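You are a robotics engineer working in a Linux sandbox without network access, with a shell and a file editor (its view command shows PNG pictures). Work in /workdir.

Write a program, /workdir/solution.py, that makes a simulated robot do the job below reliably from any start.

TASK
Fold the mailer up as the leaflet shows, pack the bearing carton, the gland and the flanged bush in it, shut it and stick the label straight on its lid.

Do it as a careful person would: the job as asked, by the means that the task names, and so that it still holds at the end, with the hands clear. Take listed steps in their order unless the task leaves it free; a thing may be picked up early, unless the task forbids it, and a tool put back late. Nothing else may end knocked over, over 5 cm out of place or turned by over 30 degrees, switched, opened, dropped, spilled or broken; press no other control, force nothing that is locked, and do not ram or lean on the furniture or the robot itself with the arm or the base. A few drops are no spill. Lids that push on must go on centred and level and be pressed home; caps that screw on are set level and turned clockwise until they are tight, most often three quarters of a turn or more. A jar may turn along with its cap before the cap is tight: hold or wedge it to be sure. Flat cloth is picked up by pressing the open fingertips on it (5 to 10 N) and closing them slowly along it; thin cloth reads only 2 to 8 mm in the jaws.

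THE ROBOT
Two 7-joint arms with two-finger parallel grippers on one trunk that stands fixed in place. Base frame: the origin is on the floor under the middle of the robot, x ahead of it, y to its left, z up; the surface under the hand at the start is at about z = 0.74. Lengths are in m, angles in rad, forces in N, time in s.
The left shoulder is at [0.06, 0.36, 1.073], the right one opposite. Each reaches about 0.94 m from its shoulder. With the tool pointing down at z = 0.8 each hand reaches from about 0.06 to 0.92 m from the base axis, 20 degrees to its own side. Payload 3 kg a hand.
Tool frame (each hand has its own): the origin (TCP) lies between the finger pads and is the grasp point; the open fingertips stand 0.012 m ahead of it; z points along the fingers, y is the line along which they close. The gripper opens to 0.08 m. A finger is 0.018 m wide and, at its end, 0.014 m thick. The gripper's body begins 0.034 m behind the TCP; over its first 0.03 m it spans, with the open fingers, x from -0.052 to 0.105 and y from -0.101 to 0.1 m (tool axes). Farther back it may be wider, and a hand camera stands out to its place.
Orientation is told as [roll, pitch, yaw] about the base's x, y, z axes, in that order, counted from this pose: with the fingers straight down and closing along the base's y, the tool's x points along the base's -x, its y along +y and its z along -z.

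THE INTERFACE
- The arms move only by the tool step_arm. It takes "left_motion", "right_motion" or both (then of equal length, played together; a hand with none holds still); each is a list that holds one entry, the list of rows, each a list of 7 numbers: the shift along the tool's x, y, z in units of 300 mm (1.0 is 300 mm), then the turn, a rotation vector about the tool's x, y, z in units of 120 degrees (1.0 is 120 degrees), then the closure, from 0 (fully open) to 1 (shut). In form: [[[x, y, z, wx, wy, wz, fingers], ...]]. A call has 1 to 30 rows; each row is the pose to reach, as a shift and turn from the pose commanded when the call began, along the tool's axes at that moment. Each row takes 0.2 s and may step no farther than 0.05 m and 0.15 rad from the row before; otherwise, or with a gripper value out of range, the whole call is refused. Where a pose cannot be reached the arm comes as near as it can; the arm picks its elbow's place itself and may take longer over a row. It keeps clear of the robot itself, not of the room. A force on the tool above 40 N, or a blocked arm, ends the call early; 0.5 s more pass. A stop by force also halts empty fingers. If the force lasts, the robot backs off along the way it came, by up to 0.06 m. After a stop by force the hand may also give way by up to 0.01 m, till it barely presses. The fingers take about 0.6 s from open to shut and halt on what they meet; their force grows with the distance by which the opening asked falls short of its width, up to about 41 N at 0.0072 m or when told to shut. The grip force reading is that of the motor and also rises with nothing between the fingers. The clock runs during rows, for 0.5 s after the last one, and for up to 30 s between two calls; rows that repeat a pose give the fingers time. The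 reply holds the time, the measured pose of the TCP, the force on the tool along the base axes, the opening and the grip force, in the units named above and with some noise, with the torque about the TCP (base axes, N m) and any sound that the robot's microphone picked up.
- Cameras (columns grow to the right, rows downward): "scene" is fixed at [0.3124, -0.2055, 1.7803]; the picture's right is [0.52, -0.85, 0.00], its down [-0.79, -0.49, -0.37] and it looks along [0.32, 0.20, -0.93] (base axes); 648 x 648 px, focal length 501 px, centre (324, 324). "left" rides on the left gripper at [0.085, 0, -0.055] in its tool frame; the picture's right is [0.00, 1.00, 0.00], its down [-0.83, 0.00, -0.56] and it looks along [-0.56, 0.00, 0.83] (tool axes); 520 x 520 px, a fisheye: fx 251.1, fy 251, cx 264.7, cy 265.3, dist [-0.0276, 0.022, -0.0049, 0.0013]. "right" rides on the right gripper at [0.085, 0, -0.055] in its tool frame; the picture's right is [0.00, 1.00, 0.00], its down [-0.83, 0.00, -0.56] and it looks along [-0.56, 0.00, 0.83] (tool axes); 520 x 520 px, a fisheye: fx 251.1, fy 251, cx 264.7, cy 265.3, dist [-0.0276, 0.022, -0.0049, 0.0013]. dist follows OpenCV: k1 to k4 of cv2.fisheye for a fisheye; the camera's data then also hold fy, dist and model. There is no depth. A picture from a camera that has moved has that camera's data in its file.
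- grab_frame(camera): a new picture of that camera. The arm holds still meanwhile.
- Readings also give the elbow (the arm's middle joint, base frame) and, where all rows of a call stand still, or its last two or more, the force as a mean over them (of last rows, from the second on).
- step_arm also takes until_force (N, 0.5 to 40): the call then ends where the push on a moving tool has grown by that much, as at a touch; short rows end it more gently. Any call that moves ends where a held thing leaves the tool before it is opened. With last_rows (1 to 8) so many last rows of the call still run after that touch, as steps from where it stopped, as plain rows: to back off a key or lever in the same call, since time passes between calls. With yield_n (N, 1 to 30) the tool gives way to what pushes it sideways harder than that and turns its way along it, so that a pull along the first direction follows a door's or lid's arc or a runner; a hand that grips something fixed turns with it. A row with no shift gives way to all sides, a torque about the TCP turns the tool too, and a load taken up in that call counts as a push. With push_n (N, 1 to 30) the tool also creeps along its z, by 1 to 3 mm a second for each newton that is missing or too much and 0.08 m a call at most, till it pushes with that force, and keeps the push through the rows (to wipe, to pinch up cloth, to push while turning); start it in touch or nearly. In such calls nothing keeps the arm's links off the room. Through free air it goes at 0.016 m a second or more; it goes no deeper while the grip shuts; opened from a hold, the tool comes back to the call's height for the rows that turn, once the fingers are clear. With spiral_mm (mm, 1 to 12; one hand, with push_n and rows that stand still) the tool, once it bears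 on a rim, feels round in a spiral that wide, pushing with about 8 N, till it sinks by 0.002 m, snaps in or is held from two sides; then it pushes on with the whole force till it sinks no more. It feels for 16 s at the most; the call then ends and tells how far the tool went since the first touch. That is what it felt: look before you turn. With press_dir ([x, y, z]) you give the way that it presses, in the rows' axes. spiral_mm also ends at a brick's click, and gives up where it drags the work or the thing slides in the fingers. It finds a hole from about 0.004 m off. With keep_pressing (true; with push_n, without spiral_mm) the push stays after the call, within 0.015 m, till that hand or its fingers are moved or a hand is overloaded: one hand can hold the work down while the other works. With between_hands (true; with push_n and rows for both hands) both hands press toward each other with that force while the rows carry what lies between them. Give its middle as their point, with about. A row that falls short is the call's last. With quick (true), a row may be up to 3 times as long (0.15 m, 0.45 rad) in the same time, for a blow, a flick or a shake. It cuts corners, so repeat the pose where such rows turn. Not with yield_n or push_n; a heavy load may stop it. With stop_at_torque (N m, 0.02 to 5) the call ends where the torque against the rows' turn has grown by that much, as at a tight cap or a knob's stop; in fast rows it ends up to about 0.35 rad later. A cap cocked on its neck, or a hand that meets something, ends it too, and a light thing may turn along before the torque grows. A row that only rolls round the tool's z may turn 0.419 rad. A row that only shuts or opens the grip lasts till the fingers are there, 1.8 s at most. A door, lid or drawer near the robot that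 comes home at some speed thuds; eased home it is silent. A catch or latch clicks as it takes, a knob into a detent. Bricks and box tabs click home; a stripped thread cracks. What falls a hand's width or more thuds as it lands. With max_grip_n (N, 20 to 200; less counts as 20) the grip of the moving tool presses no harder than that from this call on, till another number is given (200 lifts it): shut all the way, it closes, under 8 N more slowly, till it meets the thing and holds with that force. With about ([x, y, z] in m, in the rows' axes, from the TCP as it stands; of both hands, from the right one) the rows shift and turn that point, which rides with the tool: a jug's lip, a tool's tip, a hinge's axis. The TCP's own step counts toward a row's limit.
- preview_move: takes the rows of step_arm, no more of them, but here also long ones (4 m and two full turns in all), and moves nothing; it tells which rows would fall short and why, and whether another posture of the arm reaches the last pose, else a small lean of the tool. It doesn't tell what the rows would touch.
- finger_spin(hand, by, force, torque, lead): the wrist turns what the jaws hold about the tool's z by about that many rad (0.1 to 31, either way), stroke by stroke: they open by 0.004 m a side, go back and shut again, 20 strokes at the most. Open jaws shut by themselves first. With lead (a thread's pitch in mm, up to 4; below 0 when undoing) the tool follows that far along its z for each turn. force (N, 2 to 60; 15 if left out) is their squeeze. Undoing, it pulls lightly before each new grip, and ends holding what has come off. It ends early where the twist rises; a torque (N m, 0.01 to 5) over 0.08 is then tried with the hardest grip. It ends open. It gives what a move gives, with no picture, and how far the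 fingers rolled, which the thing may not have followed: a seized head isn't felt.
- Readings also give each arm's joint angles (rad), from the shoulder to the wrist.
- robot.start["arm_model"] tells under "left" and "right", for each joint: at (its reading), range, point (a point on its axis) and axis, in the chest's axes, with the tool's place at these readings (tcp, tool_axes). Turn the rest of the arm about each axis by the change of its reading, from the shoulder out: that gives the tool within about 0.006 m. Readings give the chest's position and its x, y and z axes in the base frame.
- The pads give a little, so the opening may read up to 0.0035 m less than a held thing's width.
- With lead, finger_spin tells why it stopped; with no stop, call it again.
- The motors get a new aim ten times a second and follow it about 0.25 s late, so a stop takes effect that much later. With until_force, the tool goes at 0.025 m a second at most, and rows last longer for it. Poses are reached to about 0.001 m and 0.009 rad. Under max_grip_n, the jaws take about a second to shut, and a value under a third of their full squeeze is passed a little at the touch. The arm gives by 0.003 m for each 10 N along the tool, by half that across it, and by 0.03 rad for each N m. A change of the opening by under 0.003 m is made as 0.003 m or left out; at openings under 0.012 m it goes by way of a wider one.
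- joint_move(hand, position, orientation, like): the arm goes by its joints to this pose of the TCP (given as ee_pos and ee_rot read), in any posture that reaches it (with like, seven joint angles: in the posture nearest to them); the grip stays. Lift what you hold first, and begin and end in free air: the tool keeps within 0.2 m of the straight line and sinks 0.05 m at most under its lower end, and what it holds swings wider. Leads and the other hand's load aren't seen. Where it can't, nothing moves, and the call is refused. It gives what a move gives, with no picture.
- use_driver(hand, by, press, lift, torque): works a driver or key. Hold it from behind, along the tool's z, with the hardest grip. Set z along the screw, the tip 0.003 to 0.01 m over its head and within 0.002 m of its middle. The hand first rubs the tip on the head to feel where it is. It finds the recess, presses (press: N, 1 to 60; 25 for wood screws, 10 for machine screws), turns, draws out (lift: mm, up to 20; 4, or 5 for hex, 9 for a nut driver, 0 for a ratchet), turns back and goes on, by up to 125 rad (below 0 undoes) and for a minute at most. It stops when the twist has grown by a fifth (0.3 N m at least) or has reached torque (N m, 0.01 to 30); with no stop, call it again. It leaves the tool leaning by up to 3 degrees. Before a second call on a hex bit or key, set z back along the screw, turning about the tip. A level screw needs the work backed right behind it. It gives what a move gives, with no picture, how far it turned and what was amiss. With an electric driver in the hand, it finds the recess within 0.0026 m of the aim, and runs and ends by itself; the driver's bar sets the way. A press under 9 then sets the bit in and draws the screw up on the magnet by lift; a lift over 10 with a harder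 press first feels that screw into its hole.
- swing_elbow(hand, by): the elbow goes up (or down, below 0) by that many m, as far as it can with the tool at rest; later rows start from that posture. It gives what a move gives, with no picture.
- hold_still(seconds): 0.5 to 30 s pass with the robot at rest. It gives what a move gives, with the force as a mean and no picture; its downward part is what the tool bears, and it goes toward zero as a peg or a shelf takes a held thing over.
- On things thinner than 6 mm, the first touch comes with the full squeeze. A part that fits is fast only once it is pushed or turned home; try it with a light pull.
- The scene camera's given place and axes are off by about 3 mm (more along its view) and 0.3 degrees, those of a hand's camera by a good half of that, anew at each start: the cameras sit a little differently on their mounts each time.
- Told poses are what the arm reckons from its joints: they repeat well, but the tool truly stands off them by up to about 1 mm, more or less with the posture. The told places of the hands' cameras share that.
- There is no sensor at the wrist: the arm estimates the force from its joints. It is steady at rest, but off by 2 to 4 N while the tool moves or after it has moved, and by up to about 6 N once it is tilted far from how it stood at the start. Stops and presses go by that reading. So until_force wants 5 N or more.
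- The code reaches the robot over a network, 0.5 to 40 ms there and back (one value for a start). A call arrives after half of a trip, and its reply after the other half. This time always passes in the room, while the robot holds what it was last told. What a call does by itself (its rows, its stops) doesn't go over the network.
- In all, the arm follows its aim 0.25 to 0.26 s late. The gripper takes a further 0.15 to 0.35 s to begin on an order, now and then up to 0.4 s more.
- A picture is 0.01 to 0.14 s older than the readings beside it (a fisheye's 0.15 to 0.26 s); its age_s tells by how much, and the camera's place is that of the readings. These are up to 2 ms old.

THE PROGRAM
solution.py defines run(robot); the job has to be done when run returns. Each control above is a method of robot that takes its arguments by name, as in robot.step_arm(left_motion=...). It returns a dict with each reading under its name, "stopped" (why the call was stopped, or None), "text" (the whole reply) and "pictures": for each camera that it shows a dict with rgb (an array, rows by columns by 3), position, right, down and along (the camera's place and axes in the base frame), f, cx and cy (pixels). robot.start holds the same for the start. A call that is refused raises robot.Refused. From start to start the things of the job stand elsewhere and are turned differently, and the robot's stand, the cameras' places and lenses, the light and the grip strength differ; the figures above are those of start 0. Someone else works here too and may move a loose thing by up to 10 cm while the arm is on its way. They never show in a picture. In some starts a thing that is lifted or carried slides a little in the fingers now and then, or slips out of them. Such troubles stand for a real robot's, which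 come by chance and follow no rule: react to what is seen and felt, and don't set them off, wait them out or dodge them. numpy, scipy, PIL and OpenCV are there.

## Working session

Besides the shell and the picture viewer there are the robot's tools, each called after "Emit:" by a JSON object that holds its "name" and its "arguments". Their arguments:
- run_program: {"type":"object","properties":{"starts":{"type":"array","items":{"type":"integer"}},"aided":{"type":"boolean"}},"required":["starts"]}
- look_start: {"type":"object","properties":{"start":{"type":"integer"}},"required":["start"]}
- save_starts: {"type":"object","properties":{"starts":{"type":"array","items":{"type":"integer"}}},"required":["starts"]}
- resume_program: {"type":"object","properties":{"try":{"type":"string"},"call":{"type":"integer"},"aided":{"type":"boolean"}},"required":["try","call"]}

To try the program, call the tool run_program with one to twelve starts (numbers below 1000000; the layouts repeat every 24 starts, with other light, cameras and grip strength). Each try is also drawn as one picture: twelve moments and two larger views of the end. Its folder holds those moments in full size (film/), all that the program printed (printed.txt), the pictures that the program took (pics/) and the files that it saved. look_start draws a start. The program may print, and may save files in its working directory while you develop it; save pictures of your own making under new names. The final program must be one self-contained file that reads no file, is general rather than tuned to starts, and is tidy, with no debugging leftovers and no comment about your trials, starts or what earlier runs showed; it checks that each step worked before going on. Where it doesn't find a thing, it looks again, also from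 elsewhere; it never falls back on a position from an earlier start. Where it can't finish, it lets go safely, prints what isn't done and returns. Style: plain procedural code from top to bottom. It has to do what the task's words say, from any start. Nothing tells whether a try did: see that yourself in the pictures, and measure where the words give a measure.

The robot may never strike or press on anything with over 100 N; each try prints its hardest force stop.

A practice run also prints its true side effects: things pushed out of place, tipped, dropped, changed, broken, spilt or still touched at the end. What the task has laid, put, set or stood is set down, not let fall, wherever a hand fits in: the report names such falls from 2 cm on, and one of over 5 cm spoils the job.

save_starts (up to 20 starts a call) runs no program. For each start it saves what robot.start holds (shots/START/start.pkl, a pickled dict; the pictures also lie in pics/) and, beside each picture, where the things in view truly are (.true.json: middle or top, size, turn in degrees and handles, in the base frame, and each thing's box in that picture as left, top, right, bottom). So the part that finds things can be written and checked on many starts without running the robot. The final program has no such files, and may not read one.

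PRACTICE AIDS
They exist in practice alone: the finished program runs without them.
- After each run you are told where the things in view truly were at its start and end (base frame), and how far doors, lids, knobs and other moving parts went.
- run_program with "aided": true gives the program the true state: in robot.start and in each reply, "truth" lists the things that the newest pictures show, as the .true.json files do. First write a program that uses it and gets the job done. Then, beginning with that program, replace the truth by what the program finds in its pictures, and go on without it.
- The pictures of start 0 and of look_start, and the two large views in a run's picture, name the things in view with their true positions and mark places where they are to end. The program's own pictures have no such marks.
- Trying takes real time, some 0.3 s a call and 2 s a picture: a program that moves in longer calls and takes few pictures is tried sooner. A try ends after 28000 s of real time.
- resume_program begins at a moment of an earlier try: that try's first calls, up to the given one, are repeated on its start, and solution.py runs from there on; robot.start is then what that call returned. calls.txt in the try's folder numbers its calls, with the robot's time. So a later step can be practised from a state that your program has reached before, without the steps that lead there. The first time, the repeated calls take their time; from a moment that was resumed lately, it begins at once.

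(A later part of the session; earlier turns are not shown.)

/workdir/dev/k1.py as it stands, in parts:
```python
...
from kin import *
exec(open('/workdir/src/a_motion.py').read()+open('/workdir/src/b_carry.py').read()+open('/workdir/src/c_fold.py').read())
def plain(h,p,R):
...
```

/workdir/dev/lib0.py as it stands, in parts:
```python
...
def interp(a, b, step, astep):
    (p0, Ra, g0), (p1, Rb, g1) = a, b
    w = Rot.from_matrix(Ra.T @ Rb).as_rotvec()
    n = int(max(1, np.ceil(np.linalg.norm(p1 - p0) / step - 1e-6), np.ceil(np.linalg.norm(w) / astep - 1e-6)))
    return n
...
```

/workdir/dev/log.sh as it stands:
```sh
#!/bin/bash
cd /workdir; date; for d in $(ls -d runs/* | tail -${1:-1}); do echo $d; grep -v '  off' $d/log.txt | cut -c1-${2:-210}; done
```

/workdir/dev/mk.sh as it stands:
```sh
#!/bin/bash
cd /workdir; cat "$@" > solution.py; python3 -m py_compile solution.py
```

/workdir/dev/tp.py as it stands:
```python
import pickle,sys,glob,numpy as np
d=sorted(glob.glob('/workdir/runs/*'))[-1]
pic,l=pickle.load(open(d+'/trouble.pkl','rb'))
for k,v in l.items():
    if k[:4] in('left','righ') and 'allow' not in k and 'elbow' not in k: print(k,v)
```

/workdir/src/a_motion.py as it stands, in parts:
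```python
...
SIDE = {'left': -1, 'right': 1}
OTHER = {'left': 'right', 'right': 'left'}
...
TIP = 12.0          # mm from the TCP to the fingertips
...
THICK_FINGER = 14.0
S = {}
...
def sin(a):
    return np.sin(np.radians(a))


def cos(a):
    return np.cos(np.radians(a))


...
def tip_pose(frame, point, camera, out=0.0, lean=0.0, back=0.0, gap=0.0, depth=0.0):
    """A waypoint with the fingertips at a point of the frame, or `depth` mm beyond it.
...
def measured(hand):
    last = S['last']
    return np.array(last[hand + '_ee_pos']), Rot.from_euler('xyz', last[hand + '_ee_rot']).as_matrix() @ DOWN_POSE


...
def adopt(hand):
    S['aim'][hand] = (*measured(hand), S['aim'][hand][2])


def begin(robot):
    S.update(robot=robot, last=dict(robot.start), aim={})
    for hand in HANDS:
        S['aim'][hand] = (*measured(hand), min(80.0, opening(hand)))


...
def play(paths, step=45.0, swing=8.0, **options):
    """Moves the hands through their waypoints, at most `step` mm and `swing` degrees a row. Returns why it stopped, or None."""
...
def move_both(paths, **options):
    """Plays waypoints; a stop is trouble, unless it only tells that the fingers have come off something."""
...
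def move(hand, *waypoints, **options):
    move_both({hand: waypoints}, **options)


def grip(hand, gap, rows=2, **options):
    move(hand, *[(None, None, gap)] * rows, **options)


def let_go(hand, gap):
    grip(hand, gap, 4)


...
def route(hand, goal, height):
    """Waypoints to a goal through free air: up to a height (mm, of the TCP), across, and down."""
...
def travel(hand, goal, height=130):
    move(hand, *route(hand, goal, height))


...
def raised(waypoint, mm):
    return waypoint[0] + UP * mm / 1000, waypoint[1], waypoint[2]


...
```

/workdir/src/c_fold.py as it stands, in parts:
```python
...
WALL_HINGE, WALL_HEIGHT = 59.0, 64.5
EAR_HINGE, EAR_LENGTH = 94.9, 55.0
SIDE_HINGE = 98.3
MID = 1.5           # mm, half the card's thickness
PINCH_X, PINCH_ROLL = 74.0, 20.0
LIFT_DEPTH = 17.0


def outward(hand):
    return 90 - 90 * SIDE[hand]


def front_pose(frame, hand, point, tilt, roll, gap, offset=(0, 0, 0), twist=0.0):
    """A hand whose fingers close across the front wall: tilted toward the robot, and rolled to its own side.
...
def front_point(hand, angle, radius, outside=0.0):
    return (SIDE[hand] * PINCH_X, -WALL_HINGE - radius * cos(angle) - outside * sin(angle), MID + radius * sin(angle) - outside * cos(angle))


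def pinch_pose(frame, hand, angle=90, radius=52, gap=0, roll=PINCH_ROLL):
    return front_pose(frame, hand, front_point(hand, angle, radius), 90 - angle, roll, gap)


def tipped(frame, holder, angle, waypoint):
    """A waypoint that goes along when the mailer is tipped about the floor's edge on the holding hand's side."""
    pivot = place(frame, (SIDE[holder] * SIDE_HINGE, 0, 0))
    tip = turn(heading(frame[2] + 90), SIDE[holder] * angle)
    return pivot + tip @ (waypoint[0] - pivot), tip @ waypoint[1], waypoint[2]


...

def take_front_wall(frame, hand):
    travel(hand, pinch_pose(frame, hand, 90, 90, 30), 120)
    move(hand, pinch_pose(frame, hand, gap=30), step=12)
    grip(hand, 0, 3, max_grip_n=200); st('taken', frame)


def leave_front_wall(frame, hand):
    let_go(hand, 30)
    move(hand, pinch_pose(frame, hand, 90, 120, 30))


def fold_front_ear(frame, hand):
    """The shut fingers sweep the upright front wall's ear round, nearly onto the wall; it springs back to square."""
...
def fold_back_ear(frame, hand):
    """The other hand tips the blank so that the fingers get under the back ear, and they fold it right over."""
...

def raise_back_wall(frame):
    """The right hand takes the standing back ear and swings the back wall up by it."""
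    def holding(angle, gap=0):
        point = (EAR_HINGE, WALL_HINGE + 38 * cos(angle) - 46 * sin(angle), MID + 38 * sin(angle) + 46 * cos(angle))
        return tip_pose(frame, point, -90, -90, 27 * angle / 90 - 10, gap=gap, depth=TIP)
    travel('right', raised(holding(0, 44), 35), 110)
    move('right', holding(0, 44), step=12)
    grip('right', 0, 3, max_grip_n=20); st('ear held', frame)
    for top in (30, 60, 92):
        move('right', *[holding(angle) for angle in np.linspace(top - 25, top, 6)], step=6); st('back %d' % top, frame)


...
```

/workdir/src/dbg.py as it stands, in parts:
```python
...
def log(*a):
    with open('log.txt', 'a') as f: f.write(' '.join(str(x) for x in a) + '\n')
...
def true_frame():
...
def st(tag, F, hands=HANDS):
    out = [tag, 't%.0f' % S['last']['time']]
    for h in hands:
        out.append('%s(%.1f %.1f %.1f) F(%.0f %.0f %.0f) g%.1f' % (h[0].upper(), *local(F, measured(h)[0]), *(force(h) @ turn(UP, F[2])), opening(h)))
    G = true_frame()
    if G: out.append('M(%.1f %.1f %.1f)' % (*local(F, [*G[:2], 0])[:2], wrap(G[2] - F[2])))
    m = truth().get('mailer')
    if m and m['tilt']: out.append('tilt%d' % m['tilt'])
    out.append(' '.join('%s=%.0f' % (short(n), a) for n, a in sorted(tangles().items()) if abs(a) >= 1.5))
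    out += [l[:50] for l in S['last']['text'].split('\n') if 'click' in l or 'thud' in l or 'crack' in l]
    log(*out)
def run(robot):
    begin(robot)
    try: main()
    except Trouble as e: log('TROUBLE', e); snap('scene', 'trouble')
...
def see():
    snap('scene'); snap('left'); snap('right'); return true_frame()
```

```bash
cd /workdir; cat dev/e6.py; grep -n "def side\|def inner\|def top\|def outer" -A6 dev/h1.py | head -60
```

```text
def fing(X,Y,z,lean,gap):
    R=T([-sd(lean),0,-cd(lean)],[0,-1,0]); s=np.sign((R.T@D(1,0,0))[1])
    return at(P(X,Y,z),R,[0,s*gap/2,12]),R,1-gap/80
def inner(X,Y,z,lean,gap,back):
    R=T([-sd(lean),0,-cd(lean)],[0,-1,0]); s=np.sign((R.T@D(1,0,0))[1])
    return at(P(X,Y,z),R,[0,-s*(gap/2+back),12]),R,1-gap/80
def side(b,t,i,r,off=0):
    a=b+t+i
    return (98.3+65*cd(b)+6.7*cd(b+t)+r*cd(a)+off*sd(a), 1.5+65*sd(b)+6.7*sd(b+t)+r*sd(a)-off*cd(a))
def tq(): print('     T',np.round(S['M'][1].T@S['last']['right_wrist_torque'],2))
def main(robot):
    snap('right','a0'); snap('scene','s0'); setM(); S['grip']['left']=1; Y=15
    p,R=measured('left'); go('left',p+[0,0,0.004],R,1); snap('scene','s0'); setM(); st('start')
    for b in (15,25,40,55,70,84):
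        W=[]
        for bb in (b-7,b):
            l=float(np.clip(90-bb-18,-8,38)); x,z=side(bb,8,8,61,1.5); W.append(fing(x-19*sd(l),Y,z-19*cd(l),l,80))
        play({'right':W},step=0.01); st('b%d'%b)
        if b==40: snap('right','a1')
    W=[]
    for bb in (70,55,40):
        l=float(np.clip(90-bb-8,-8,30)); x,z=side(bb,2,2,61,1.5); W.append(fing(x-19*sd(l),Y,z-19*cd(l),l,80))
    play({'right':W+[fing(235,Y,160,20,80)]},step=0.015); st('rest')
    play({'right':[inner(215,Y,140,20,40,14),inner(215,Y,80,20,40,14)]})
    W=[]
    for b in (45,55,65,75,85,90):
        x,z=side(b,4,4,61,1.5); W.append(inner(x,Y,z-20,15,40,14))
    play({'right':W},step=0.012); st('up')
    for a in (110,130,150,170,185,200,215,230,245,260,270):
        be=a-90; t=min(be*0.85,90); l=15 if a<=185 else 15*(270-a)/85
        x,z=side(90,t,be-t,40,1.5); g=50 if a<180 else (100.3-x)/cd(l)
        play({'right':[inner(x,Y,z,l,g,14 if a<180-l else 0)]},step=0.008); st('a%d g%.0f'%(a,g))
        if a==170: snap('right','a2')
    p,R=S['cmd']['right']
    play({'right':[(p,R,1)]*4},max_grip_n=20); st('squeeze'); snap('scene','s1')
    play({'right':[(p,R,0.5)]*4+[(p+[0,0,0.08],R,0.5)]}); st('open'); snap('right','a3')
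    play({'left':[(None,None,0.5)]*4}); st('free'); snap('left','a4')
4:def inner(X,Y,z,lean,gap,back):
5-    R=T([-sd(lean),0,-cd(lean)],[0,-1,0]); s=np.sign((R.T@D(1,0,0))[1])
6-    return at(P(X,Y,z),R,[0,-s*(gap/2+back),12]),R,1-gap/80
7:def side(b,t,i,r,off=0):
8-    a=b+t+i
9-    return (98.3+65*cd(b)+6.7*cd(b+t)+r*cd(a)+off*sd(a), 1.5+65*sd(b)+6.7*sd(b+t)+r*sd(a)-off*cd(a))
10-def tq(): print('     T',np.round(S['M'][1].T@S['last']['right_wrist_torque'],2))
11-
12-def grip(b,t,i,Y,r=41):
13-    x,z=side(b,t,i,r); return fing(x,Y,z,90-b-t-i,0)
--
29:def top(lean,gap,z=28,X=99.8,Y=15):
30-    x=X+(68-z)*max(0,-np.tan(np.radians(lean)))
31-    return fing(x,Y,z,lean,gap)
32-def sure(paths,**kw):
33-    r=play(paths,**kw)
34-    if r['stopped'] and 'left the tool' in r['stopped']: r=play({h:v[-1:] for h,v in paths.items()},**kw)
35-    return r
```

```bash
cd /workdir; python3 - <<'E'
s=open('src/c_fold.py').read()
a=s.index('def raise_back_wall')
s=s[:a]+'''def raise_back_wall(frame, hand):
    """The hand takes the standing back ear and swings the back wall up by it. The blank gives a little under the pull."""
    def holding(angle, gap=0):
        hinge = WALL_HINGE - np.interp(angle, (0, 20, 68, 92), (0, 11, 13, 2))
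        point = (SIDE[hand] * EAR_HINGE, hinge + 41 * cos(angle) - 47 * sin(angle), MID + 41 * sin(angle) + 47 * cos(angle))
        return tip_pose(frame, point, -90, -90, np.interp(angle, (66, 92), (-12, 14)), gap=gap, depth=TIP)
    travel(hand, raised(holding(0, 44), 35), 110)
    move(hand, holding(0, 44), step=12)
    grip(hand, 0, 3, max_grip_n=20); st('ear held', frame)
    for top in (24, 48, 68, 80, 92):
        move(hand, *[holding(angle) for angle in np.linspace(top - (20 if top < 70 else 9), top, 4)], step=6); st('back %d' % top, frame)


def clamp_pose(frame, hand, gap=0):
    """The hand holds the front wall so deep that its body presses the back ear down, which keeps the back wall up."""
    return front_pose(frame, hand, front_point(hand, 91, 36), -3.5, PINCH_ROLL, gap)


def clamp_walls(frame, hand):
    grip(hand, 10, 3); st('open', frame)
    move(hand, raised(clamp_pose(frame, hand, 10), 6), step=4); st('lower', frame)
    move(hand, clamp_pose(frame, hand, 10), step=1.5); st('clamp', frame)
    grip(hand, 0, 3, max_grip_n=200); st('clamped', frame)
    let_go(OTHER[hand], 30)
    move(OTHER[hand], raised(S['aim'][OTHER[hand]], 70)); st('off', frame)


def side_point(outer, top, inner, radius):
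    """A point (outward, up) on the underside of a side's inner wall, for the angles of the side's three creases."""
    angle = outer + top + inner
    return (SIDE_HINGE + 65 * cos(outer) + 6.7 * cos(outer + top) + radius * cos(angle) + MID * sin(angle),
            MID + 65 * sin(outer) + 6.7 * sin(outer + top) + radius * sin(angle) - MID * cos(angle))


def side_pose(frame, hand, point, lean, gap, back, depth=0.0):
    return tip_pose(frame, (SIDE[hand] * point[0], -5, point[1]), -90, outward(hand), lean, back, gap, depth)


def raise_side(frame, hand):
    """The other hand tips the mailer so that a finger gets under the side, and it creases the outer wall upright."""
    holder = OTHER[hand]
    hold = S['aim'][holder]

    def pushing(tip, outer, flex, radius=61):
        lean = np.clip(72 - outer, -8, 38) + tip * 0.5
        return tipped(frame, holder, tip, side_pose(frame, hand, side_point(outer, flex, flex, radius), lean, 80, -40, 19))
    travel(hand, pushing(7, 0, 0, 85), 130)
    move(holder, tipped(frame, holder, 7, hold), swing=3); st('tipped', frame)
    move(hand, pushing(7, 0, 0, 63), step=8); st('under', frame)
    steps = [(7, 2, 2), (4, 6, 6), (0, 14, 8)]
    move_both({hand: [pushing(*step) for step in steps], holder: [tipped(frame, holder, step[0], hold) for step in steps]}, step=7); st('level', frame)
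    move(hand, *[pushing(0, outer, 8) for outer in (22, 30, 40, 50, 60, 70, 77, 84)], step=11); st('raised', frame)
    move(hand, *[pushing(0, outer, 2) for outer in (70, 55, 40)], side_pose(frame, hand, (235, 160), 20, 80, -40), step=18); st('rest', frame)


def roll_side(frame, hand):
    """The inner finger's back rolls the inner wall over the ears, and its pad draws it in."""
    def rolling(angle):
        top = min(0.85 * (angle - 90), 90)
        lean = 15 * min(1, (270 - angle) / 85)
        point = side_point(90, top, angle - 90 - top, 40)
        gap = 50 if angle < 180 else (SIDE_HINGE + 2 - point[0]) / cos(lean)
        return side_pose(frame, hand, point, lean, gap, gap / 2 + (THICK_FINGER if angle < 180 - lean else 0))

    def upright(outer):
        return raised(side_pose(frame, hand, side_point(outer, 4, 4, 61), 15, 40, 20 + THICK_FINGER), -20)
    move(hand, *[side_pose(frame, hand, (215, z), 20, 40, 20 + THICK_FINGER) for z in (140, 80)])
    move(hand, *[upright(outer) for outer in (45, 55, 65, 75, 85, 90)], step=12); st('up', frame)
    for angles in ((110, 130), (150, 170), (185, 200), (215, 230)):
        move(hand, *[rolling(angle) for angle in angles], step=8); st('a%d' % angles[-1], frame)


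def lock_side(frame, hand):
    """The fingers squeeze the two walls together and push them down, so that the tabs click into the floor."""
    def squeezing(lean, gap, z):
        return side_pose(frame, hand, (SIDE_HINGE + MID - (68 - z) * sin(lean) / cos(lean), z), lean, gap, -gap / 2)
    move(hand, squeezing(-2, 34, 31), squeezing(-7, 30, 29), step=8); st('lean', frame)
    for gap in (24, 18, 12):
        move(hand, *[squeezing(-7, gap + 2, 29)[:2] + (gap,)] * 2); st('g%d' % gap, frame)
    grip(hand, 0, 3, max_grip_n=20); st('squeezed', frame)
    held = S['aim'][hand]
    for down in (4, 8, 12):
        move(hand, *[raised(held, -down)] * 2); st('down %d' % down, frame)
    adopt(hand)
    let_go(hand, 36); st('open', frame)
    move(hand, raised(S['aim'][hand], 80)); st('off', frame)
'''
open('src/c_fold.py','w').write(s)
E
cat > src/t1.py <<'E'
def main():
    F=see(); S['aim']['right']=(*S['aim']['right'][:2],0)
    take_front_wall(F,'left'); leave_front_wall(F,'right'); F=see(); st('seen',F)
    fold_front_ear(F,'right')
    fold_back_ear(F,'right'); F=see(); st('seen',F)
    take_front_wall(F,'right'); leave_front_wall(F,'left'); F=see(); st('seen',F)
    fold_front_ear(F,'left')
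    fold_back_ear(F,'left'); F=see(); st('seen',F)
    raise_back_wall(F,'left')
    clamp_walls(F,'right'); F=see(); st('seen',F)
    raise_side(F,'left'); F=see(); st('seen',F)
    roll_side(F,'left'); lock_side(F,'left'); F=see(); st('seen',F)
E
dev/mk.sh src/a_motion.py src/b_carry.py src/c_fold.py src/dbg.py src/t1.py; sed -n 55,62p runs/058_start4/calls.txt
```

```text
55 85.2 s step_arm
56 86.2 s step_arm
57 88.3 s step_arm
58 89.9 s step_arm
59 89.9 s grab_frame
60 90.9 s hold_still
61 90.9 s grab_frame
62 91.9 s hold_still
```

Emit:
{"name": "resume_program", "arguments": {"try": "058_start4", "call": 58, "aided": true}}

```text
start 4: the program ran to its end; ended at 222 s after 104 calls; force stops 0; side effects: sp box front is still touched; picture: runs/059_start4/film.png
truly, at the start (base frame, m): mailer middle [0.451, -0.084, 0.741], turned -91.0 degrees; bearing carton middle [0.571, 0.138, 0.748], turned 106.0 degrees; mailer inside top [0.455, -0.084, 0.743], turned -91.0 degrees; gland middle [0.397, 0.25, 0.748], turned 152.0 degrees; flanged bush middle [0.311, 0.153, 0.749], turned 173.0 degrees; label middle [0.534, -0.365, 0.815], turned -95.0 degrees; mailer right inner wall middle [0.447, -0.286, 0.741], turned to 0.0 degrees (shut 90.0, open 0.0); mailer right wall top middle [0.447, -0.25, 0.741], turned to 0.0 degrees (shut 90.0, open 0.0); label feeder middle [0.576, -0.369, 0.777], turned -95.0 degrees; mailer right outer wall middle [0.448, -0.215, 0.741], turned to -0.0 degrees (shut 90.0, open 0.0); mailer right back ear middle [0.539, -0.207, 0.741], turned to 0.0 degrees (shut 90.0, open 0.0); mailer left lid wing middle [0.636, 0.023, 0.741], turned to 0.0 degrees (shut 90.0, open 0.0); mailer left back ear middle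 [0.544, 0.036, 0.741], turned to 0.0 degrees (shut 90.0, open 0.0); mailer left inner wall middle [0.456, 0.118, 0.741], turned to 0.0 degrees (shut 90.0, open 0.0); mailer right front ear middle [0.358, -0.203, 0.741], turned to -0.0 degrees (shut 90.0, open 0.0); mailer left wall top middle [0.455, 0.083, 0.741], turned to 0.0 degrees (shut 90.0, open 0.0)
truly, at the end (base frame, m): mailer middle [0.452, 0.052, 0.742], turned -91.0 degrees; bearing carton middle [0.61, 0.299, 0.748], turned 106.0 degrees; mailer inside top [0.456, 0.052, 0.743], turned -91.0 degrees; gland middle [0.409, 0.42, 0.748], turned 152.0 degrees; flanged bush middle [0.529, 0.38, 0.749], turned 173.0 degrees; label middle [0.534, -0.365, 0.815], turned -95.0 degrees; mailer left inner wall middle [0.454, 0.162, 0.812], turned to 67.2 degrees (shut 90.0, open 0.0); mailer right front ear middle [0.419, -0.044, 0.772], turned to 85.5 degrees (shut 90.0, open 0.0); mailer front wall middle [0.394, 0.053, 0.774], turned to 92.2 degrees (shut 90.0, open 0.0); mailer left wall top middle [0.455, 0.191, 0.796], turned to 37.0 degrees (shut 90.0, open 0.0); mailer left front ear middle [0.422, 0.148, 0.772], turned to 88.5 degrees (shut 90.0, open 0.0); mailer left outer wall middle [0.454, 0.171, 0.767], turned to 51.6 degrees (shut 90.0, open 0.0); mailer right outer wall middle [0.45, -0.079, 0.742], turned to 0.3 degrees (shut 90.0, open 0.0); mailer left back ear middle [0.524, 0.148, 0.781], turned to 86.8 degrees (shut 90.0, open 0.0); mailer right wall top middle [0.449, -0.114, 0.742], turned to 0.6 degrees (shut 90.0, open 0.0); mailer right back ear middle [0.521, -0.045, 0.781], turned to 86.4 degrees (shut 90.0, open 0.0)
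truly, parts that move: mailer right inner wall turns from 90 (shut) to 0 (open) degrees: 0 at the start, 0 to 0.2 on the way, 0.2 at the end; mailer right wall top turns from 90 (shut) to 0 (open) degrees: 0 at the start, 0 to 0.6 on the way, 0.6 at the end; mailer right outer wall turns from 90 (shut) to 0 (open) degrees: -0 at the start, -0 to 7.3 on the way, 0.3 at the end; mailer right back ear turns from 90 (shut) to 0 (open) degrees: 0 at the start, 0 to 172 on the way, 86.4 at the end; mailer left lid wing turns from 90 (shut) to 0 (open) degrees: 0 at the start, 0 to 1.3 on the way, 1.3 at the end; mailer left back ear turns from 90 (shut) to 0 (open) degrees: 0 at the start, 0 to 172 on the way, 86.8 at the end; mailer left inner wall turns from 90 (shut) to 0 (open) degrees: 0 at the start, 0 to 115.4 on the way, 67.2 at the end; mailer right front ear turns from 90 (shut) to 0 (open) degrees: -0 at the start, -0 to 172 on the way, 85.5 at the end
```

```bash
cd /workdir; dev/log.sh
```

```text
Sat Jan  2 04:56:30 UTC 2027
runs/059_start4
taken t96 L(-74.1 -58.6 53.6) F(-0 -0 1) g3.0 R(69.1 -58.8 64.8) F(-0 -2 10) g2.5 M(-0.2 0.3 0.2) fw=90
seen t102 L(-74.2 -59.3 54.0) F(-1 -2 0) g3.0 R(75.3 -59.9 117.5) F(3 2 0) g29.5 M(0.0 0.0 0.0) fw=89
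swept t108 L(-74.2 -60.0 53.6) F(-3 -4 1) g3.0 R(63.8 -36.0 47.9) F(3 5 1) g0.0 M(0.3 -1.1 -0.6) fw=89 rfe=172
rest t110 L(-74.0 -59.2 53.6) F(0 -1 1) g3.0 R(121.0 -24.4 96.8) F(0 2 -4) g0.0 M(0.0 0.0 0.1) fw=89 rfe=88
tipped t113 L(-80.8 -59.7 58.1) F(3 -2 6) g3.0 R(191.9 83.3 41.2) F(2 3 1) g0.0 M(-2.6 -1.5 -0.6) tilt5 fw=90 low=2 lwt=2
ear up t117 L(-74.0 -59.2 54.0) F(-3 -3 2) g3.0 R(133.3 84.1 43.1) F(3 2 0) g0.0 M(-0.7 0.2 0.4) fw=90 rbe=57 rfe=88
over t120 L(-74.5 -59.7 54.0) F(-4 -2 2) g3.0 R(62.6 84.7 19.8) F(7 -1 15) g0.0 M(-1.2 0.4 0.6) fw=89 rbe=172 rfe=88
rest t122 L(-74.1 -59.6 53.8) F(-1 -2 1) g3.0 R(117.6 83.6 93.7) F(1 1 -4) g0.0 M(-0.1 -0.4 -0.0) fw=89 rbe=90 rfe=88
seen t124 L(-73.9 -59.1 53.8) F(-1 0 2) g3.0 R(117.4 84.3 93.4) F(2 0 -3) g0.0 M(0.0 0.0 0.0) fw=89 rbe=90 rfe=88
taken t129 L(-74.0 -58.8 54.0) F(-2 -0 1) g3.0 R(74.9 -59.3 49.5) F(3 -0 -2) g3.0 M(-0.1 -0.0 0.0) fw=90 rbe=90 rfe=88
seen t134 L(-73.9 -61.0 121.4) F(1 -2 2) g30.0 R(74.9 -59.7 49.7) F(2 1 -0) g3.0 M(0.0 0.0 0.0) fw=89 rbe=90 rfe=88
swept t140 L(-63.1 -36.8 51.5) F(-1 2 1) g0.0 R(75.2 -60.1 49.5) F(2 -1 -1) g3.0 M(-0.0 -1.2 0.6) fw=89 lfe=172 rfe=88
rest t142 L(-119.2 -23.9 101.4) F(-1 -2 2) g0.0 R(74.9 -59.5 49.9) F(3 2 0) g3.0 M(0.1 0.4 -0.0) fw=89 lfe=88 rfe=88
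tipped t145 L(-190.2 83.6 45.6) F(-2 -2 1) g0.0 R(82.7 -59.3 53.1) F(-1 2 0) g3.0 M(3.1 -0.0 0.3) tilt8 fw=89 rfe=88 row=7
ear up t149 L(-130.6 84.0 46.9) F(-3 -1 1) g0.0 R(75.0 -59.4 50.1) F(4 1 2) g3.0 M(0.5 0.5 -0.2) fw=89 lbe=62 lfe=88 rfe=88
over t152 L(-59.9 84.1 21.1) F(-3 -2 12) g0.0 R(75.0 -59.4 50.1) F(2 0 1) g3.0 M(0.6 0.5 -0.2) fw=89 lbe=172 lfe=88 rfe=88
rest t154 L(-114.6 83.7 97.2) F(-1 -2 0) g0.0 R(74.8 -59.4 50.1) F(1 0 0) g3.0 M(0.2 0.2 0.0) fw=89 lbe=89 lfe=88 rfe=88
seen t156 L(-114.6 83.6 97.0) F(-1 -2 0) g0.0 R(74.7 -59.6 50.0) F(2 1 -1) g3.0 M(0.0 0.0 0.0) fw=89 lbe=89 lfe=88 rbe=90 rfe=88
ear held t164 L(-94.7 99.9 48.0) F(-2 -1 2) g3.0 R(74.8 -59.7 50.0) F(2 1 0) g3.0 M(0.2 0.0 -0.1) fw=89 lbe=90 lfe=88 rfe=88
back 24 t166 L(-97.3 69.9 61.6) F(-7 8 -1) g3.2 R(76.1 -63.4 49.3) F(6 -5 2) g3.0 M(-0.7 -8.6 2.1) tilt1 bw=18 fw=92 lbe=92 lfe=88 rbe=90 rfe=88
back 48 t168 L(-97.0 43.0 64.7) F(-8 8 1) g3.2 R(76.1 -63.6 49.2) F(7 -6 2) g3.0 M(-0.8 -9.8 2.4) bw=42 fw=92 lbe=92 lfe=88 rbe=90 rfe=88
back 68 t170 L(-96.7 21.7 59.3) F(-7 8 4) g3.2 R(76.3 -63.3 49.2) F(6 -6 -0) g3.0 M(-0.8 -9.8 2.5) bw=62 fw=92 lbe=91 lfe=88 rbe=90 rfe=88
back 80 t171 L(-96.4 14.7 52.6) F(-6 4 5) g3.0 R(75.9 -61.5 49.2) F(4 -2 -0) g3.0 M(-0.3 -5.8 1.5) bw=74 fw=92 lbe=90 lfe=88 rbe=90 rfe=88
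back 92 t172 L(-95.4 9.7 43.1) F(-6 -0 10) g3.0 R(75.1 -60.5 49.5) F(5 1 -2) g3.0 M(0.2 -2.3 0.3) bw=87 fw=90 lbe=90 lfe=88 rbe=90 rfe=88
open t174 L(-95.0 9.7 42.9) F(-4 -1 9) g3.0 R(74.8 -59.8 49.4) F(3 -0 -2) g10.0 M(5.4 5.9 5.1) bw=88 fw=75 lbe=85 lfe=88 rbe=90 rfe=88
lower t175 L(-94.9 9.7 42.8) F(-4 -2 10) g3.0 R(74.5 -57.0 42.5) F(1 2 10) g11.2 M(5.8 6.3 5.2) bw=88 fw=75 lbe=85 lfe=88 rbe=90 rfe=88
clamp t176 L(-94.9 9.7 42.8) F(-4 -1 9) g3.0 R(74.6 -56.7 38.0) F(1 3 9) g11.2 M(5.7 6.3 5.2) bw=88 fw=74 lbe=85 lfe=88 rbe=90 rfe=86
clamped t178 L(-92.0 8.5 42.6) F(4 -0 5) g3.0 R(72.4 -55.1 38.5) F(-6 5 5) g3.2 M(7.1 0.3 2.4) bw=88 fw=91 lbe=86 lfe=88 rbe=86 rfe=85
off t182 L(-95.0 8.2 110.7) F(-1 -1 1) g30.0 R(73.9 -56.1 38.4) F(3 1 15) g2.7 M(10.9 1.7 -0.2) fw=92 lbe=87 lfe=88 rbe=86 rfe=85
seen t184 L(-106.0 6.2 110.6) F(-1 -1 1) g30.0 R(63.3 -57.5 38.4) F(0 2 13) g2.7 M(0.0 0.0 0.0) fw=92 lbe=87 lfe=88 rbe=86 rfe=85
tipped t187 L(-215.5 -5.7 59.8) F(-2 -3 1) g79.5 R(68.6 -58.2 42.4) F(-2 -1 10) g2.7 M(2.7 -0.4 0.1) tilt7 fw=92 lbe=87 lfe=88 rbe=86 rfe=86 row=7
under t189 L(-193.5 -5.1 56.9) F(-4 -1 1) g79.5 R(68.6 -58.2 42.4) F(-2 -1 10) g2.7 M(2.7 -0.4 0.1) tilt7 fw=92 lbe=87 lfe=88 rbe=86 rfe=86 row=7
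level t190 L(-184.9 -4.4 68.3) F(-1 -3 -0) g79.5 R(64.3 -57.7 38.5) F(4 -0 14) g2.7 M(1.0 -0.2 -0.1) fw=92 lbe=87 lfe=88 liw=7 low=15 lwt=8 rbe=86 rfe=86
raised t194 L(-57.0 -5.3 119.8) F(-4 -0 2) g79.5 R(64.4 -58.0 38.4) F(-1 -2 12) g2.7 M(1.2 -0.2 -0.1) fw=92 lbe=87 lfe=89 liw=6 low=85 lwt=7 rbe=86 rfe=86
rest t197 L(-201.3 -5.1 185.1) F(0 -2 0) g79.5 R(64.3 -58.2 38.3) F(3 1 10) g2.7 M(1.1 -0.4 -0.2) bw=40 fw=92 lfe=89 rbe=86 rfe=86
seen t199 L(-202.3 -5.1 184.9) F(0 -2 -0) g79.5 R(63.2 -57.5 38.3) F(-0 1 10) g2.7 M(0.0 0.0 0.0) bw=40 fw=92 lfe=89 rbe=86 rfe=86
up t203 L(-126.4 -5.5 115.9) F(-3 -2 1) g39.5 R(63.5 -57.6 38.3) F(3 -0 12) g2.7 M(0.4 -0.1 0.0) fw=92 lbe=90 lfe=90 liw=6 low=90 lwt=7 rbe=86 rfe=86
a130 t204 L(-110.9 -5.0 104.9) F(-4 -1 2) g50.3 R(63.5 -57.6 38.3) F(0 -3 15) g2.7 M(0.5 -0.1 -0.0) fw=92 lbe=92 lfe=90 liw=14 low=90 lwt=27 rbe=86 rfe=86
a170 t206 L(-80.5 -5.4 82.6) F(-4 -3 3) g50.3 R(63.7 -57.7 38.2) F(-0 0 10) g2.7 M(0.8 -0.2 -0.1) fw=92 lbe=96 lfe=90 liw=15 low=90 lwt=64 rbe=86 rfe=86
a200 t208 L(-78.8 -4.9 61.5) F(-0 -1 3) g47.8 R(63.8 -58.5 38.1) F(5 -2 18) g3.0 M(0.9 0.1 -0.2) bw=36 fw=91 lbe=94 lfe=90 liw=47 low=90 lwt=65 rfe=86
a230 t209 L(-83.8 -4.6 47.0) F(2 -1 4) g38.2 R(63.6 -58.4 38.1) F(-1 -1 11) g3.0 M(0.5 0.3 -0.3) bw=35 fw=91 lbe=92 lfe=90 liw=74 low=90 lwt=66 rfe=86
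lean t210 L(-87.1 -4.7 38.7) F(1 -2 4) g28.0 R(63.5 -58.4 38.1) F(1 -1 8) g3.0 M(0.4 0.2 -0.2) bw=34 fw=91 lbe=91 lfe=90 liw=94 low=90 lwt=66 rfe=86
g24 t211 L(-89.4 -5.2 38.9) F(2 -1 1) g24.3 R(63.5 -58.3 38.1) F(1 -2 12) g3.0 M(0.4 0.3 -0.2) bw=34 fw=91 lbe=91 lfe=90 liw=99 low=90 lwt=66 rfe=86
g18 t212 L(-92.8 -5.3 39.1) F(3 -0 0) g19.5 R(63.4 -58.2 38.1) F(1 -2 12) g3.0 M(0.3 0.3 -0.2) bw=34 fw=91 lbe=90 lfe=90 liw=106 low=90 lwt=66 rfe=86
g12 t213 L(-95.4 -5.0 39.7) F(2 -2 1) g12.0 R(63.4 -58.1 38.2) F(0 -1 10) g3.0 M(0.3 0.4 -0.2) fw=91 lbe=90 lfe=90 liw=114 low=90 lwt=66 rbe=86 rfe=86
squeezed t214 L(-95.6 -5.3 40.4) F(4 0 2) g10.5 R(63.3 -58.1 38.3) F(1 -0 13) g3.0 M(0.1 0.2 -0.1) fw=91 lbe=90 lfe=90 liw=115 low=90 lwt=65 rbe=86 rfe=86
down 4 t215 L(-95.3 -5.1 39.0) F(-2 -5 10) g10.5 R(62.9 -57.9 38.3) F(-1 0 14) g3.0 M(0.0 0.3 -0.2) fw=91 lbe=90 lfe=90 liw=115 low=90 lwt=64 rbe=86 rfe=86
down 8 t216 L(-95.2 -5.1 39.0) F(-3 -5 20) g10.5 R(63.0 -57.9 38.3) F(-1 3 7) g3.0 M(0.1 0.3 -0.2) fw=91 lbe=90 lfe=90 liw=115 low=90 lwt=64 rbe=86 rfe=86
down 12 t217 L(-95.2 -4.4 36.4) F(-4 -5 24) g10.5 R(63.0 -58.0 38.4) F(-1 3 7) g3.0 M(-0.0 0.3 -0.2) bw=34 fw=91 lbe=90 lfe=90 liw=115 low=90 lwt=65 rfe=86
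open t219 L(-95.4 -3.8 36.6) F(1 -2 5) g36.5 R(62.8 -57.8 38.4) F(-2 -1 13) g3.0 M(-0.2 0.3 -0.2) bw=34 fw=91 lbe=89 lfe=90 liw=104 low=89 lwt=61 rfe=86
off t220 L(-95.4 -5.1 108.1) F(-2 -1 0) g36.2 R(62.7 -57.5 38.1) F(-0 1 11) g2.7 M(-0.1 0.3 -0.2) fw=92 lbe=87 lfe=89 liw=67 low=52 lwt=37 rbe=86 rfe=86
seen t222 L(-95.0 -5.6 107.8) F(-3 -1 0) g36.2 R(63.0 -57.6 38.1) F(-1 1 12) g2.7 M(0.0 0.0 0.0) fw=92 lbe=87 lfe=88 liw=67 low=52 lwt=37 rbe=86 rfe=86
```

```bash
cd /workdir; python3 - <<'E'
s=open('src/dbg.py').read()
s=s.replace('''    log(*out)
def run(robot):
    begin(robot)
''','''    log(*out); remember()
def remember():
    with open('aims.pkl', 'ab') as f: pickle.dump((S['last']['time'], np.r_[measured('left')[0], measured('right')[0]], S['aim']), f)
def recall():
    import glob
    now = np.r_[measured('left')[0], measured('right')[0]]
    for path in sorted(glob.glob('/workdir/runs/*/aims.pkl'))[::-1]:
        f = open(path, 'rb')
        while True:
            try: t, p, aim = pickle.load(f)
            except EOFError: break
            if abs(t - S['last']['time']) < 0.35 and np.abs(p - now).max() < 0.001: S['aim'] = aim; return
    log('NO AIM FOUND')
def run(robot):
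    begin(robot)
    if S['last']['time'] > 1: recall()
''')
open('src/dbg.py','w').write(s)
s=open('src/c_fold.py').read()
s=s.replace('''def take_front_wall(frame, hand):
    travel(hand, pinch_pose(frame, hand, 90, 90, 30), 120)
    move(hand, pinch_pose(frame, hand, gap=30), step=12)''','''def take_front_wall(frame, hand, radius=52):
    travel(hand, pinch_pose(frame, hand, 90, 90, 30), 120)
    move(hand, pinch_pose(frame, hand, 90, radius, 30), step=12)''')
a=s.index('def clamp_pose'); b=s.index('def side_point')
s=s[:a]+'''def clamp_walls(frame, hand):
    """The hand that holds the front wall leans it in, so that its body presses the back ear down and keeps the back wall up."""
    move(hand, *[pinch_pose(frame, hand, angle, CLAMP_RADIUS) for angle in (88, 91, 94)], step=2, swing=1.5); st('clamped', frame)
    let_go(OTHER[hand], 30)
    move(OTHER[hand], raised(S['aim'][OTHER[hand]], 70)); st('off', frame)


'''+s[b:]
s=s.replace("LIFT_DEPTH = 17.0","LIFT_DEPTH = 17.0\nCLAMP_RADIUS = 35.0")
s=s.replace('''    travel(hand, raised(holding(0, 44), 35), 110)
''','''    move(OTHER[hand], pinch_pose(frame, OTHER[hand], 80, CLAMP_RADIUS), swing=4)
    travel(hand, raised(holding(0, 44), 35), 110)
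''')
s=s.replace("(0, 20, 68, 92), (0, 11, 13, 2))","(0, 20, 68, 96), (0, 11, 13, 2))").replace("np.interp(angle, (66, 92), (-12, 14))","np.interp(angle, (68, 96), (-12, 15))").replace("for top in (24, 48, 68, 80, 92)","for top in (24, 48, 68, 82, 96)")
a=s.index('def roll_side')
s=s[:a]+'''def roll_side(frame, hand):
    """The inner finger's back rolls the inner wall over the ears, and its pad draws it in."""
    def rolling(angle):
        top = min(angle - 100, 95) if angle < 215 else np.interp(angle, (215, 255), (95, 78))
        lean = np.interp(angle, (185, 255), (15, 0))
        point = side_point(90, top, angle - 90 - top, np.interp(angle, (110, 140, 205, 240), (40, 18, 18, 42)))
        gap = 40 if angle < 175 else (SIDE_HINGE + 2 - point[0]) / cos(lean)
        return side_pose(frame, hand, point, lean, gap, gap / 2 + (THICK_FINGER if angle < 180 - lean else 0))

    def upright(outer):
        return raised(side_pose(frame, hand, side_point(outer, 4, 4, 61), 15, 40, 20 + THICK_FINGER), -20)
    move(hand, *[side_pose(frame, hand, (215, z), 20, 40, 20 + THICK_FINGER) for z in (140, 80)])
    move(hand, *[upright(outer) for outer in (45, 55, 65, 75, 85, 90)], step=12); st('up', frame)
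    for angles in ((110, 125, 140), (160, 170), (180, 195), (205, 215), (230, 240), (250, 255)):
        move(hand, *[rolling(angle) for angle in angles], step=6); st('a%d' % angles[-1], frame)


def lock_side(frame, hand):
    """The palm presses on the wall's top while the fingers squeeze the two walls together, so that the tabs click into the floor."""
    def squeezing(gap, z):
        return side_pose(frame, hand, (SIDE_HINGE + MID + 1, z), -2, gap, -gap / 2)
    for gap, z in ((19, 26), (19, 22), (19, 18), (15, 18), (12, 18)):
        move(hand, squeezing(gap, z), squeezing(gap, z), step=2); st('g%d z%d' % (gap, z), frame)
    grip(hand, 0, 3, max_grip_n=20); st('squeezed', frame)
    held = S['aim'][hand]
    move(hand, *[raised(held, -3)] * 2); st('down', frame)
    move(hand, raised(held, 6))
    let_go(hand, 36); st('open', frame)
    move(hand, raised(S['aim'][hand], 80)); st('off', frame)
'''
open('src/c_fold.py','w').write(s)
s=open('src/t1.py').read()
s=s.replace("take_front_wall(F,'right');","take_front_wall(F,'right',CLAMP_RADIUS);")
s=s.replace("F=see(); S['aim']['right']=(*S['aim']['right'][:2],0)","F=see(); S['aim']['right']=pinch_pose((0.45,0.069,-90.0), 'right', radius=WALL_HEIGHT + TIP - LIFT_DEPTH + 0.5, roll=0)")
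open('src/t1.py','w').write(s)
E
dev/mk.sh src/a_motion.py src/b_carry.py src/c_fold.py src/dbg.py src/t1.py
```

```text
(no output)
```

Emit:
{"name": "resume_program", "arguments": {"try": "058_start4", "call": 58, "aided": true}}

```text
start 4: the program ran to its end; ended at 136 s after 41 calls; force stops 1, the hardest at 40 N; side effects: sp box front is still touched; picture: runs/060_start4/film.png
truly, at the start (base frame, m): mailer middle [0.451, -0.084, 0.741], turned -91.0 degrees; bearing carton middle [0.571, 0.138, 0.748], turned 106.0 degrees; mailer inside top [0.455, -0.084, 0.743], turned -91.0 degrees; gland middle [0.397, 0.25, 0.748], turned 152.0 degrees; flanged bush middle [0.311, 0.153, 0.749], turned 173.0 degrees; label middle [0.534, -0.365, 0.815], turned -95.0 degrees; mailer right inner wall middle [0.447, -0.286, 0.741], turned to 0.0 degrees (shut 90.0, open 0.0); mailer right wall top middle [0.447, -0.25, 0.741], turned to 0.0 degrees (shut 90.0, open 0.0); label feeder middle [0.576, -0.369, 0.777], turned -95.0 degrees; mailer right outer wall middle [0.448, -0.215, 0.741], turned to -0.0 degrees (shut 90.0, open 0.0); mailer right back ear middle [0.539, -0.207, 0.741], turned to 0.0 degrees (shut 90.0, open 0.0); mailer left lid wing middle [0.636, 0.023, 0.741], turned to 0.0 degrees (shut 90.0, open 0.0); mailer left back ear middle [0.544, 0.036, 0.741], turned to 0.0 degrees (shut 90.0, open 0.0); mailer left inner wall middle [0.456, 0.118, 0.741], turned to 0.0 degrees (shut 90.0, open 0.0); mailer right front ear middle [0.358, -0.203, 0.741], turned to -0.0 degrees (shut 90.0, open 0.0); mailer left wall top middle [0.455, 0.083, 0.741], turned to 0.0 degrees (shut 90.0, open 0.0)
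truly, at the end (base frame, m): mailer middle [0.448, 0.064, 0.742], turned -90.0 degrees; bearing carton middle [0.61, 0.299, 0.748], turned 106.0 degrees; mailer inside top [0.452, 0.064, 0.743], turned -90.0 degrees; flanged bush middle [0.529, 0.38, 0.749], turned 173.0 degrees; label middle [0.534, -0.365, 0.815], turned -95.0 degrees; mailer right front ear middle [0.415, -0.032, 0.773], turned to 86.3 degrees (shut 90.0, open 0.0); mailer left front ear middle [0.389, 0.186, 0.773], turned to 0.0 degrees (shut 90.0, open 0.0); mailer front wall middle [0.389, 0.065, 0.774], turned to 89.3 degrees (shut 90.0, open 0.0); mailer right outer wall middle [0.448, -0.067, 0.742], turned to 0.1 degrees (shut 90.0, open 0.0); mailer right wall top middle [0.448, -0.102, 0.742], turned to 0.0 degrees (shut 90.0, open 0.0); mailer left outer wall middle [0.448, 0.195, 0.742], turned to 0.1 degrees (shut 90.0, open 0.0); mailer left wall top middle [0.448, 0.231, 0.742], turned to 1.1 degrees (shut 90.0, open 0.0); mailer left inner wall middle [0.448, 0.267, 0.743], turned to 0.0 degrees (shut 90.0, open 0.0); mailer right inner wall middle [0.448, -0.138, 0.742], turned to -0.0 degrees (shut 90.0, open 0.0); mailer right back ear middle [0.538, -0.031, 0.768], turned to 89.1 degrees (shut 90.0, open 0.0); mailer back wall middle [0.54, 0.064, 0.742], turned to 0.1 degrees (shut 90.0, open 0.0)
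truly, parts that move: mailer right inner wall turns from 90 (shut) to 0 (open) degrees: 0 at the start, 0 to 0 on the way, -0 at the end; mailer right wall top turns from 90 (shut) to 0 (open) degrees: 0 at the start, 0 to 0 on the way, 0 at the end; mailer right outer wall turns from 90 (shut) to 0 (open) degrees: -0 at the start, -0 to 0.3 on the way, 0.1 at the end; mailer right back ear turns from 90 (shut) to 0 (open) degrees: 0 at the start, 0 to 172 on the way, 89.1 at the end; mailer left lid wing turns from 90 (shut) to 0 (open) degrees: 0 at the start, 0 to 0 on the way, 0 at the end; mailer left back ear turns from 90 (shut) to 0 (open) degrees: 0 at the start, 0 to 1.3 on the way, 1.3 at the end; mailer left inner wall turns from 90 (shut) to 0 (open) degrees: 0 at the start, 0 to 0 on the way, 0 at the end; mailer right front ear turns from 90 (shut) to 0 (open) degrees: -0 at the start, -0 to 172 on the way, 86.3 at the end
```

```bash
cd /workdir; dev/log.sh | tail -n +10
```

```text
over t120 L(-74.9 -59.8 53.9) F(-5 -1 2) g3.0 R(60.0 82.9 20.4) F(2 2 6) g0.0 M(-1.3 0.2 0.4) fw=89 rbe=172 rfe=88
rest t122 L(-74.7 -59.8 53.7) F(-1 -1 3) g3.0 R(115.5 83.4 96.3) F(2 1 -3) g0.0 M(-0.4 -0.8 -0.2) fw=89 rbe=89 rfe=88
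seen t124 L(-74.1 -59.3 53.8) F(-0 -1 3) g3.0 R(115.1 84.6 96.4) F(2 1 -2) g0.0 M(0.0 0.0 0.0) fw=89 rbe=89 rfe=88
taken t129 L(-73.2 -59.1 53.4) F(-2 -2 2) g3.0 R(75.1 -60.0 36.8) F(2 0 1) g2.7 M(1.0 -0.6 -0.2) fw=90 rbe=89 rfe=86
seen t134 L(-73.9 -58.4 121.5) F(-1 -1 2) g30.0 R(74.5 -59.3 36.8) F(2 2 1) g2.7 M(0.0 0.0 0.0) fw=90 rbe=89 rfe=86
STOP stopped in row 5 (right hand): the force on the tool passed its limit at 40 N (the reading [] [[-1.143, 0.354, 1.361, 2.965, -0.133, 0.033, -1.25], [0.162, 0.522, 0.602, 2.55, 0.284, -0.079, -1.19]]
TROUBLE a move was stopped: stopped in row 5 (right hand): the force on the tool passed its limit at 40 N (the readings are from after the stop); the commanded pose is now the measured one
```

```bash
cd /workdir; python3 dev/tp.py; tail -8 runs/060_start4/calls.txt | tr '\n' ';'; cat runs/060_start4/printed.txt | tail -5
```

```text
left_ee_pos [0.3608, 0.1957, 0.8266]
left_ee_rot [-0.002, -0.347, -1.574]
left_wrist_force [-1.2, 1.7, 1.3]
left_wrist_torque [-0.25, -0.11, 0.1]
left_finger_gap 0.0
left_finger_force 30.2
left_joint angles [-1.143, 0.354, 1.361, 2.965, -0.133, 0.033, -1.25]
right_ee_pos [0.3887, -0.0099, 0.777]
right_ee_rot [-0.007, -0.344, 1.571]
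right_wrist_force [1.3, -1.7, 0.8]
right_wrist_torque [-0.04, -0.11, 0.16]
right_finger_gap 0.0027
right_finger_force 38.9
right_joint angles [0.162, 0.522, 0.602, 2.55, 0.284, -0.079, -1.19]
left_mean force [-0.86, 1.42, 1.62]
right_mean force [0.79, -1.87, 3.17]
92 132.0 s step_arm;93 132.0 s grab_frame;94 133.0 s hold_still;95 133.0 s grab_frame;96 134.0 s hold_still;97 134.0 s grab_frame;98 135.9 s step_arm;99 135.9 s grab_frame;
```

View /workdir/runs/060_start4/trouble.png

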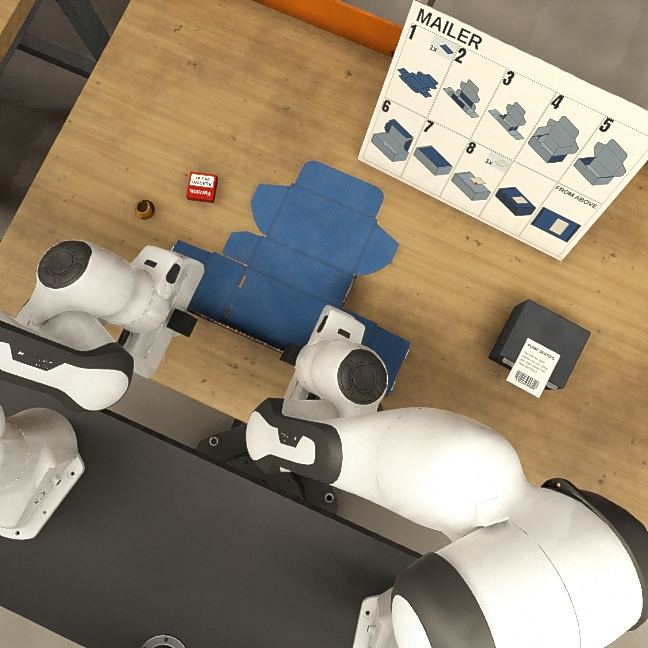

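```bash
cd /workdir; cat > src/t2.py <<'E'
def main():
    F=true_frame(); home=S['aim']['left']; hold=S['aim']['right']
    goal=tip_pose(F,(-126,-88,75),180,180,20)
    for k in range(8):
        stop=play({'left':route('left',goal,100)}); st('go %s'%(stop or '')[:40],F)
        if stop: log(S['last']['text'][:900]); move('right',hold)
        stop=play({'left':route('left',home,100)}); st('back %s'%(stop or '')[:40],F)
        if stop: move('right',hold)
E
dev/mk.sh src/a_motion.py src/b_carry.py src/c_fold.py src/dbg.py src/t2.py
```

```text
(no output)
```

Emit:
{"name": "resume_program", "arguments": {"try": "060_start4", "call": 97, "aided": true}}

```text
start 4: the program ran to its end; ended at 159 s after 17 calls; force stops 1, the hardest at 40 N; side effects: sp box front is still touched; sp box right front ear is still touched; picture: runs/061_start4/film.png
truly, at the start (base frame, m): mailer middle [0.451, -0.084, 0.741], turned -91.0 degrees; bearing carton middle [0.571, 0.138, 0.748], turned 106.0 degrees; mailer inside top [0.455, -0.084, 0.743], turned -91.0 degrees; gland middle [0.397, 0.25, 0.748], turned 152.0 degrees; flanged bush middle [0.311, 0.153, 0.749], turned 173.0 degrees; label middle [0.534, -0.365, 0.815], turned -95.0 degrees; mailer right inner wall middle [0.447, -0.286, 0.741], turned to 0.0 degrees (shut 90.0, open 0.0); mailer right wall top middle [0.447, -0.25, 0.741], turned to 0.0 degrees (shut 90.0, open 0.0); label feeder middle [0.576, -0.369, 0.777], turned -95.0 degrees; mailer right outer wall middle [0.448, -0.215, 0.741], turned to -0.0 degrees (shut 90.0, open 0.0); mailer right back ear middle [0.539, -0.207, 0.741], turned to 0.0 degrees (shut 90.0, open 0.0); mailer left lid wing middle [0.636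, 0.023, 0.741], turned to 0.0 degrees (shut 90.0, open 0.0); mailer left back ear middle [0.544, 0.036, 0.741], turned to 0.0 degrees (shut 90.0, open 0.0); mailer left inner wall middle [0.456, 0.118, 0.741], turned to 0.0 degrees (shut 90.0, open 0.0); mailer right front ear middle [0.358, -0.203, 0.741], turned to -0.0 degrees (shut 90.0, open 0.0); mailer left wall top middle [0.455, 0.083, 0.741], turned to 0.0 degrees (shut 90.0, open 0.0)
truly, at the end (base frame, m): mailer middle [0.45, 0.066, 0.742], turned -90.0 degrees; bearing carton middle [0.61, 0.299, 0.748], turned 106.0 degrees; mailer inside top [0.454, 0.066, 0.743], turned -90.0 degrees; flanged bush middle [0.529, 0.38, 0.749], turned 173.0 degrees; label middle [0.534, -0.365, 0.815], turned -95.0 degrees; mailer right front ear middle [0.417, -0.031, 0.773], turned to 86.2 degrees (shut 90.0, open 0.0); mailer front wall middle [0.391, 0.066, 0.774], turned to 89.4 degrees (shut 90.0, open 0.0); mailer right outer wall middle [0.45, -0.065, 0.742], turned to 0.2 degrees (shut 90.0, open 0.0); mailer left front ear middle [0.391, 0.187, 0.773], turned to 0.0 degrees (shut 90.0, open 0.0); mailer right wall top middle [0.45, -0.101, 0.742], turned to 0.0 degrees (shut 90.0, open 0.0); mailer right inner wall middle [0.45, -0.136, 0.742], turned to -0.0 degrees (shut 90.0, open 0.0); mailer left outer wall middle [0.45, 0.197, 0.742], turned to 0.1 degrees (shut 90.0, open 0.0); mailer right back ear middle [0.54, -0.03, 0.768], turned to 89.1 degrees (shut 90.0, open 0.0); mailer left wall top middle [0.45, 0.233, 0.742], turned to 1.1 degrees (shut 90.0, open 0.0); mailer back wall middle [0.542, 0.066, 0.742], turned to -0.0 degrees (shut 90.0, open 0.0); mailer left inner wall middle [0.45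, 0.268, 0.743], turned to 0.0 degrees (shut 90.0, open 0.0)
truly, parts that move: mailer right inner wall turns from 90 (shut) to 0 (open) degrees: 0 at the start, 0 to 0 on the way, -0 at the end; mailer right wall top turns from 90 (shut) to 0 (open) degrees: 0 at the start, 0 to 0 on the way, 0 at the end; mailer right outer wall turns from 90 (shut) to 0 (open) degrees: -0 at the start, -0 to 0.3 on the way, 0.2 at the end; mailer right back ear turns from 90 (shut) to 0 (open) degrees: 0 at the start, 0 to 172 on the way, 89.1 at the end; mailer left lid wing turns from 90 (shut) to 0 (open) degrees: 0 at the start, 0 to 0 on the way, 0 at the end; mailer left back ear turns from 90 (shut) to 0 (open) degrees: 0 at the start, 0 to 1.3 on the way, 1.3 at the end; mailer left inner wall turns from 90 (shut) to 0 (open) degrees: 0 at the start, 0 to 0 on the way, 0 at the end; mailer right front ear turns from 90 (shut) to 0 (open) degrees: -0 at the start, -0 to 172 on the way, 86.2 at the end
```

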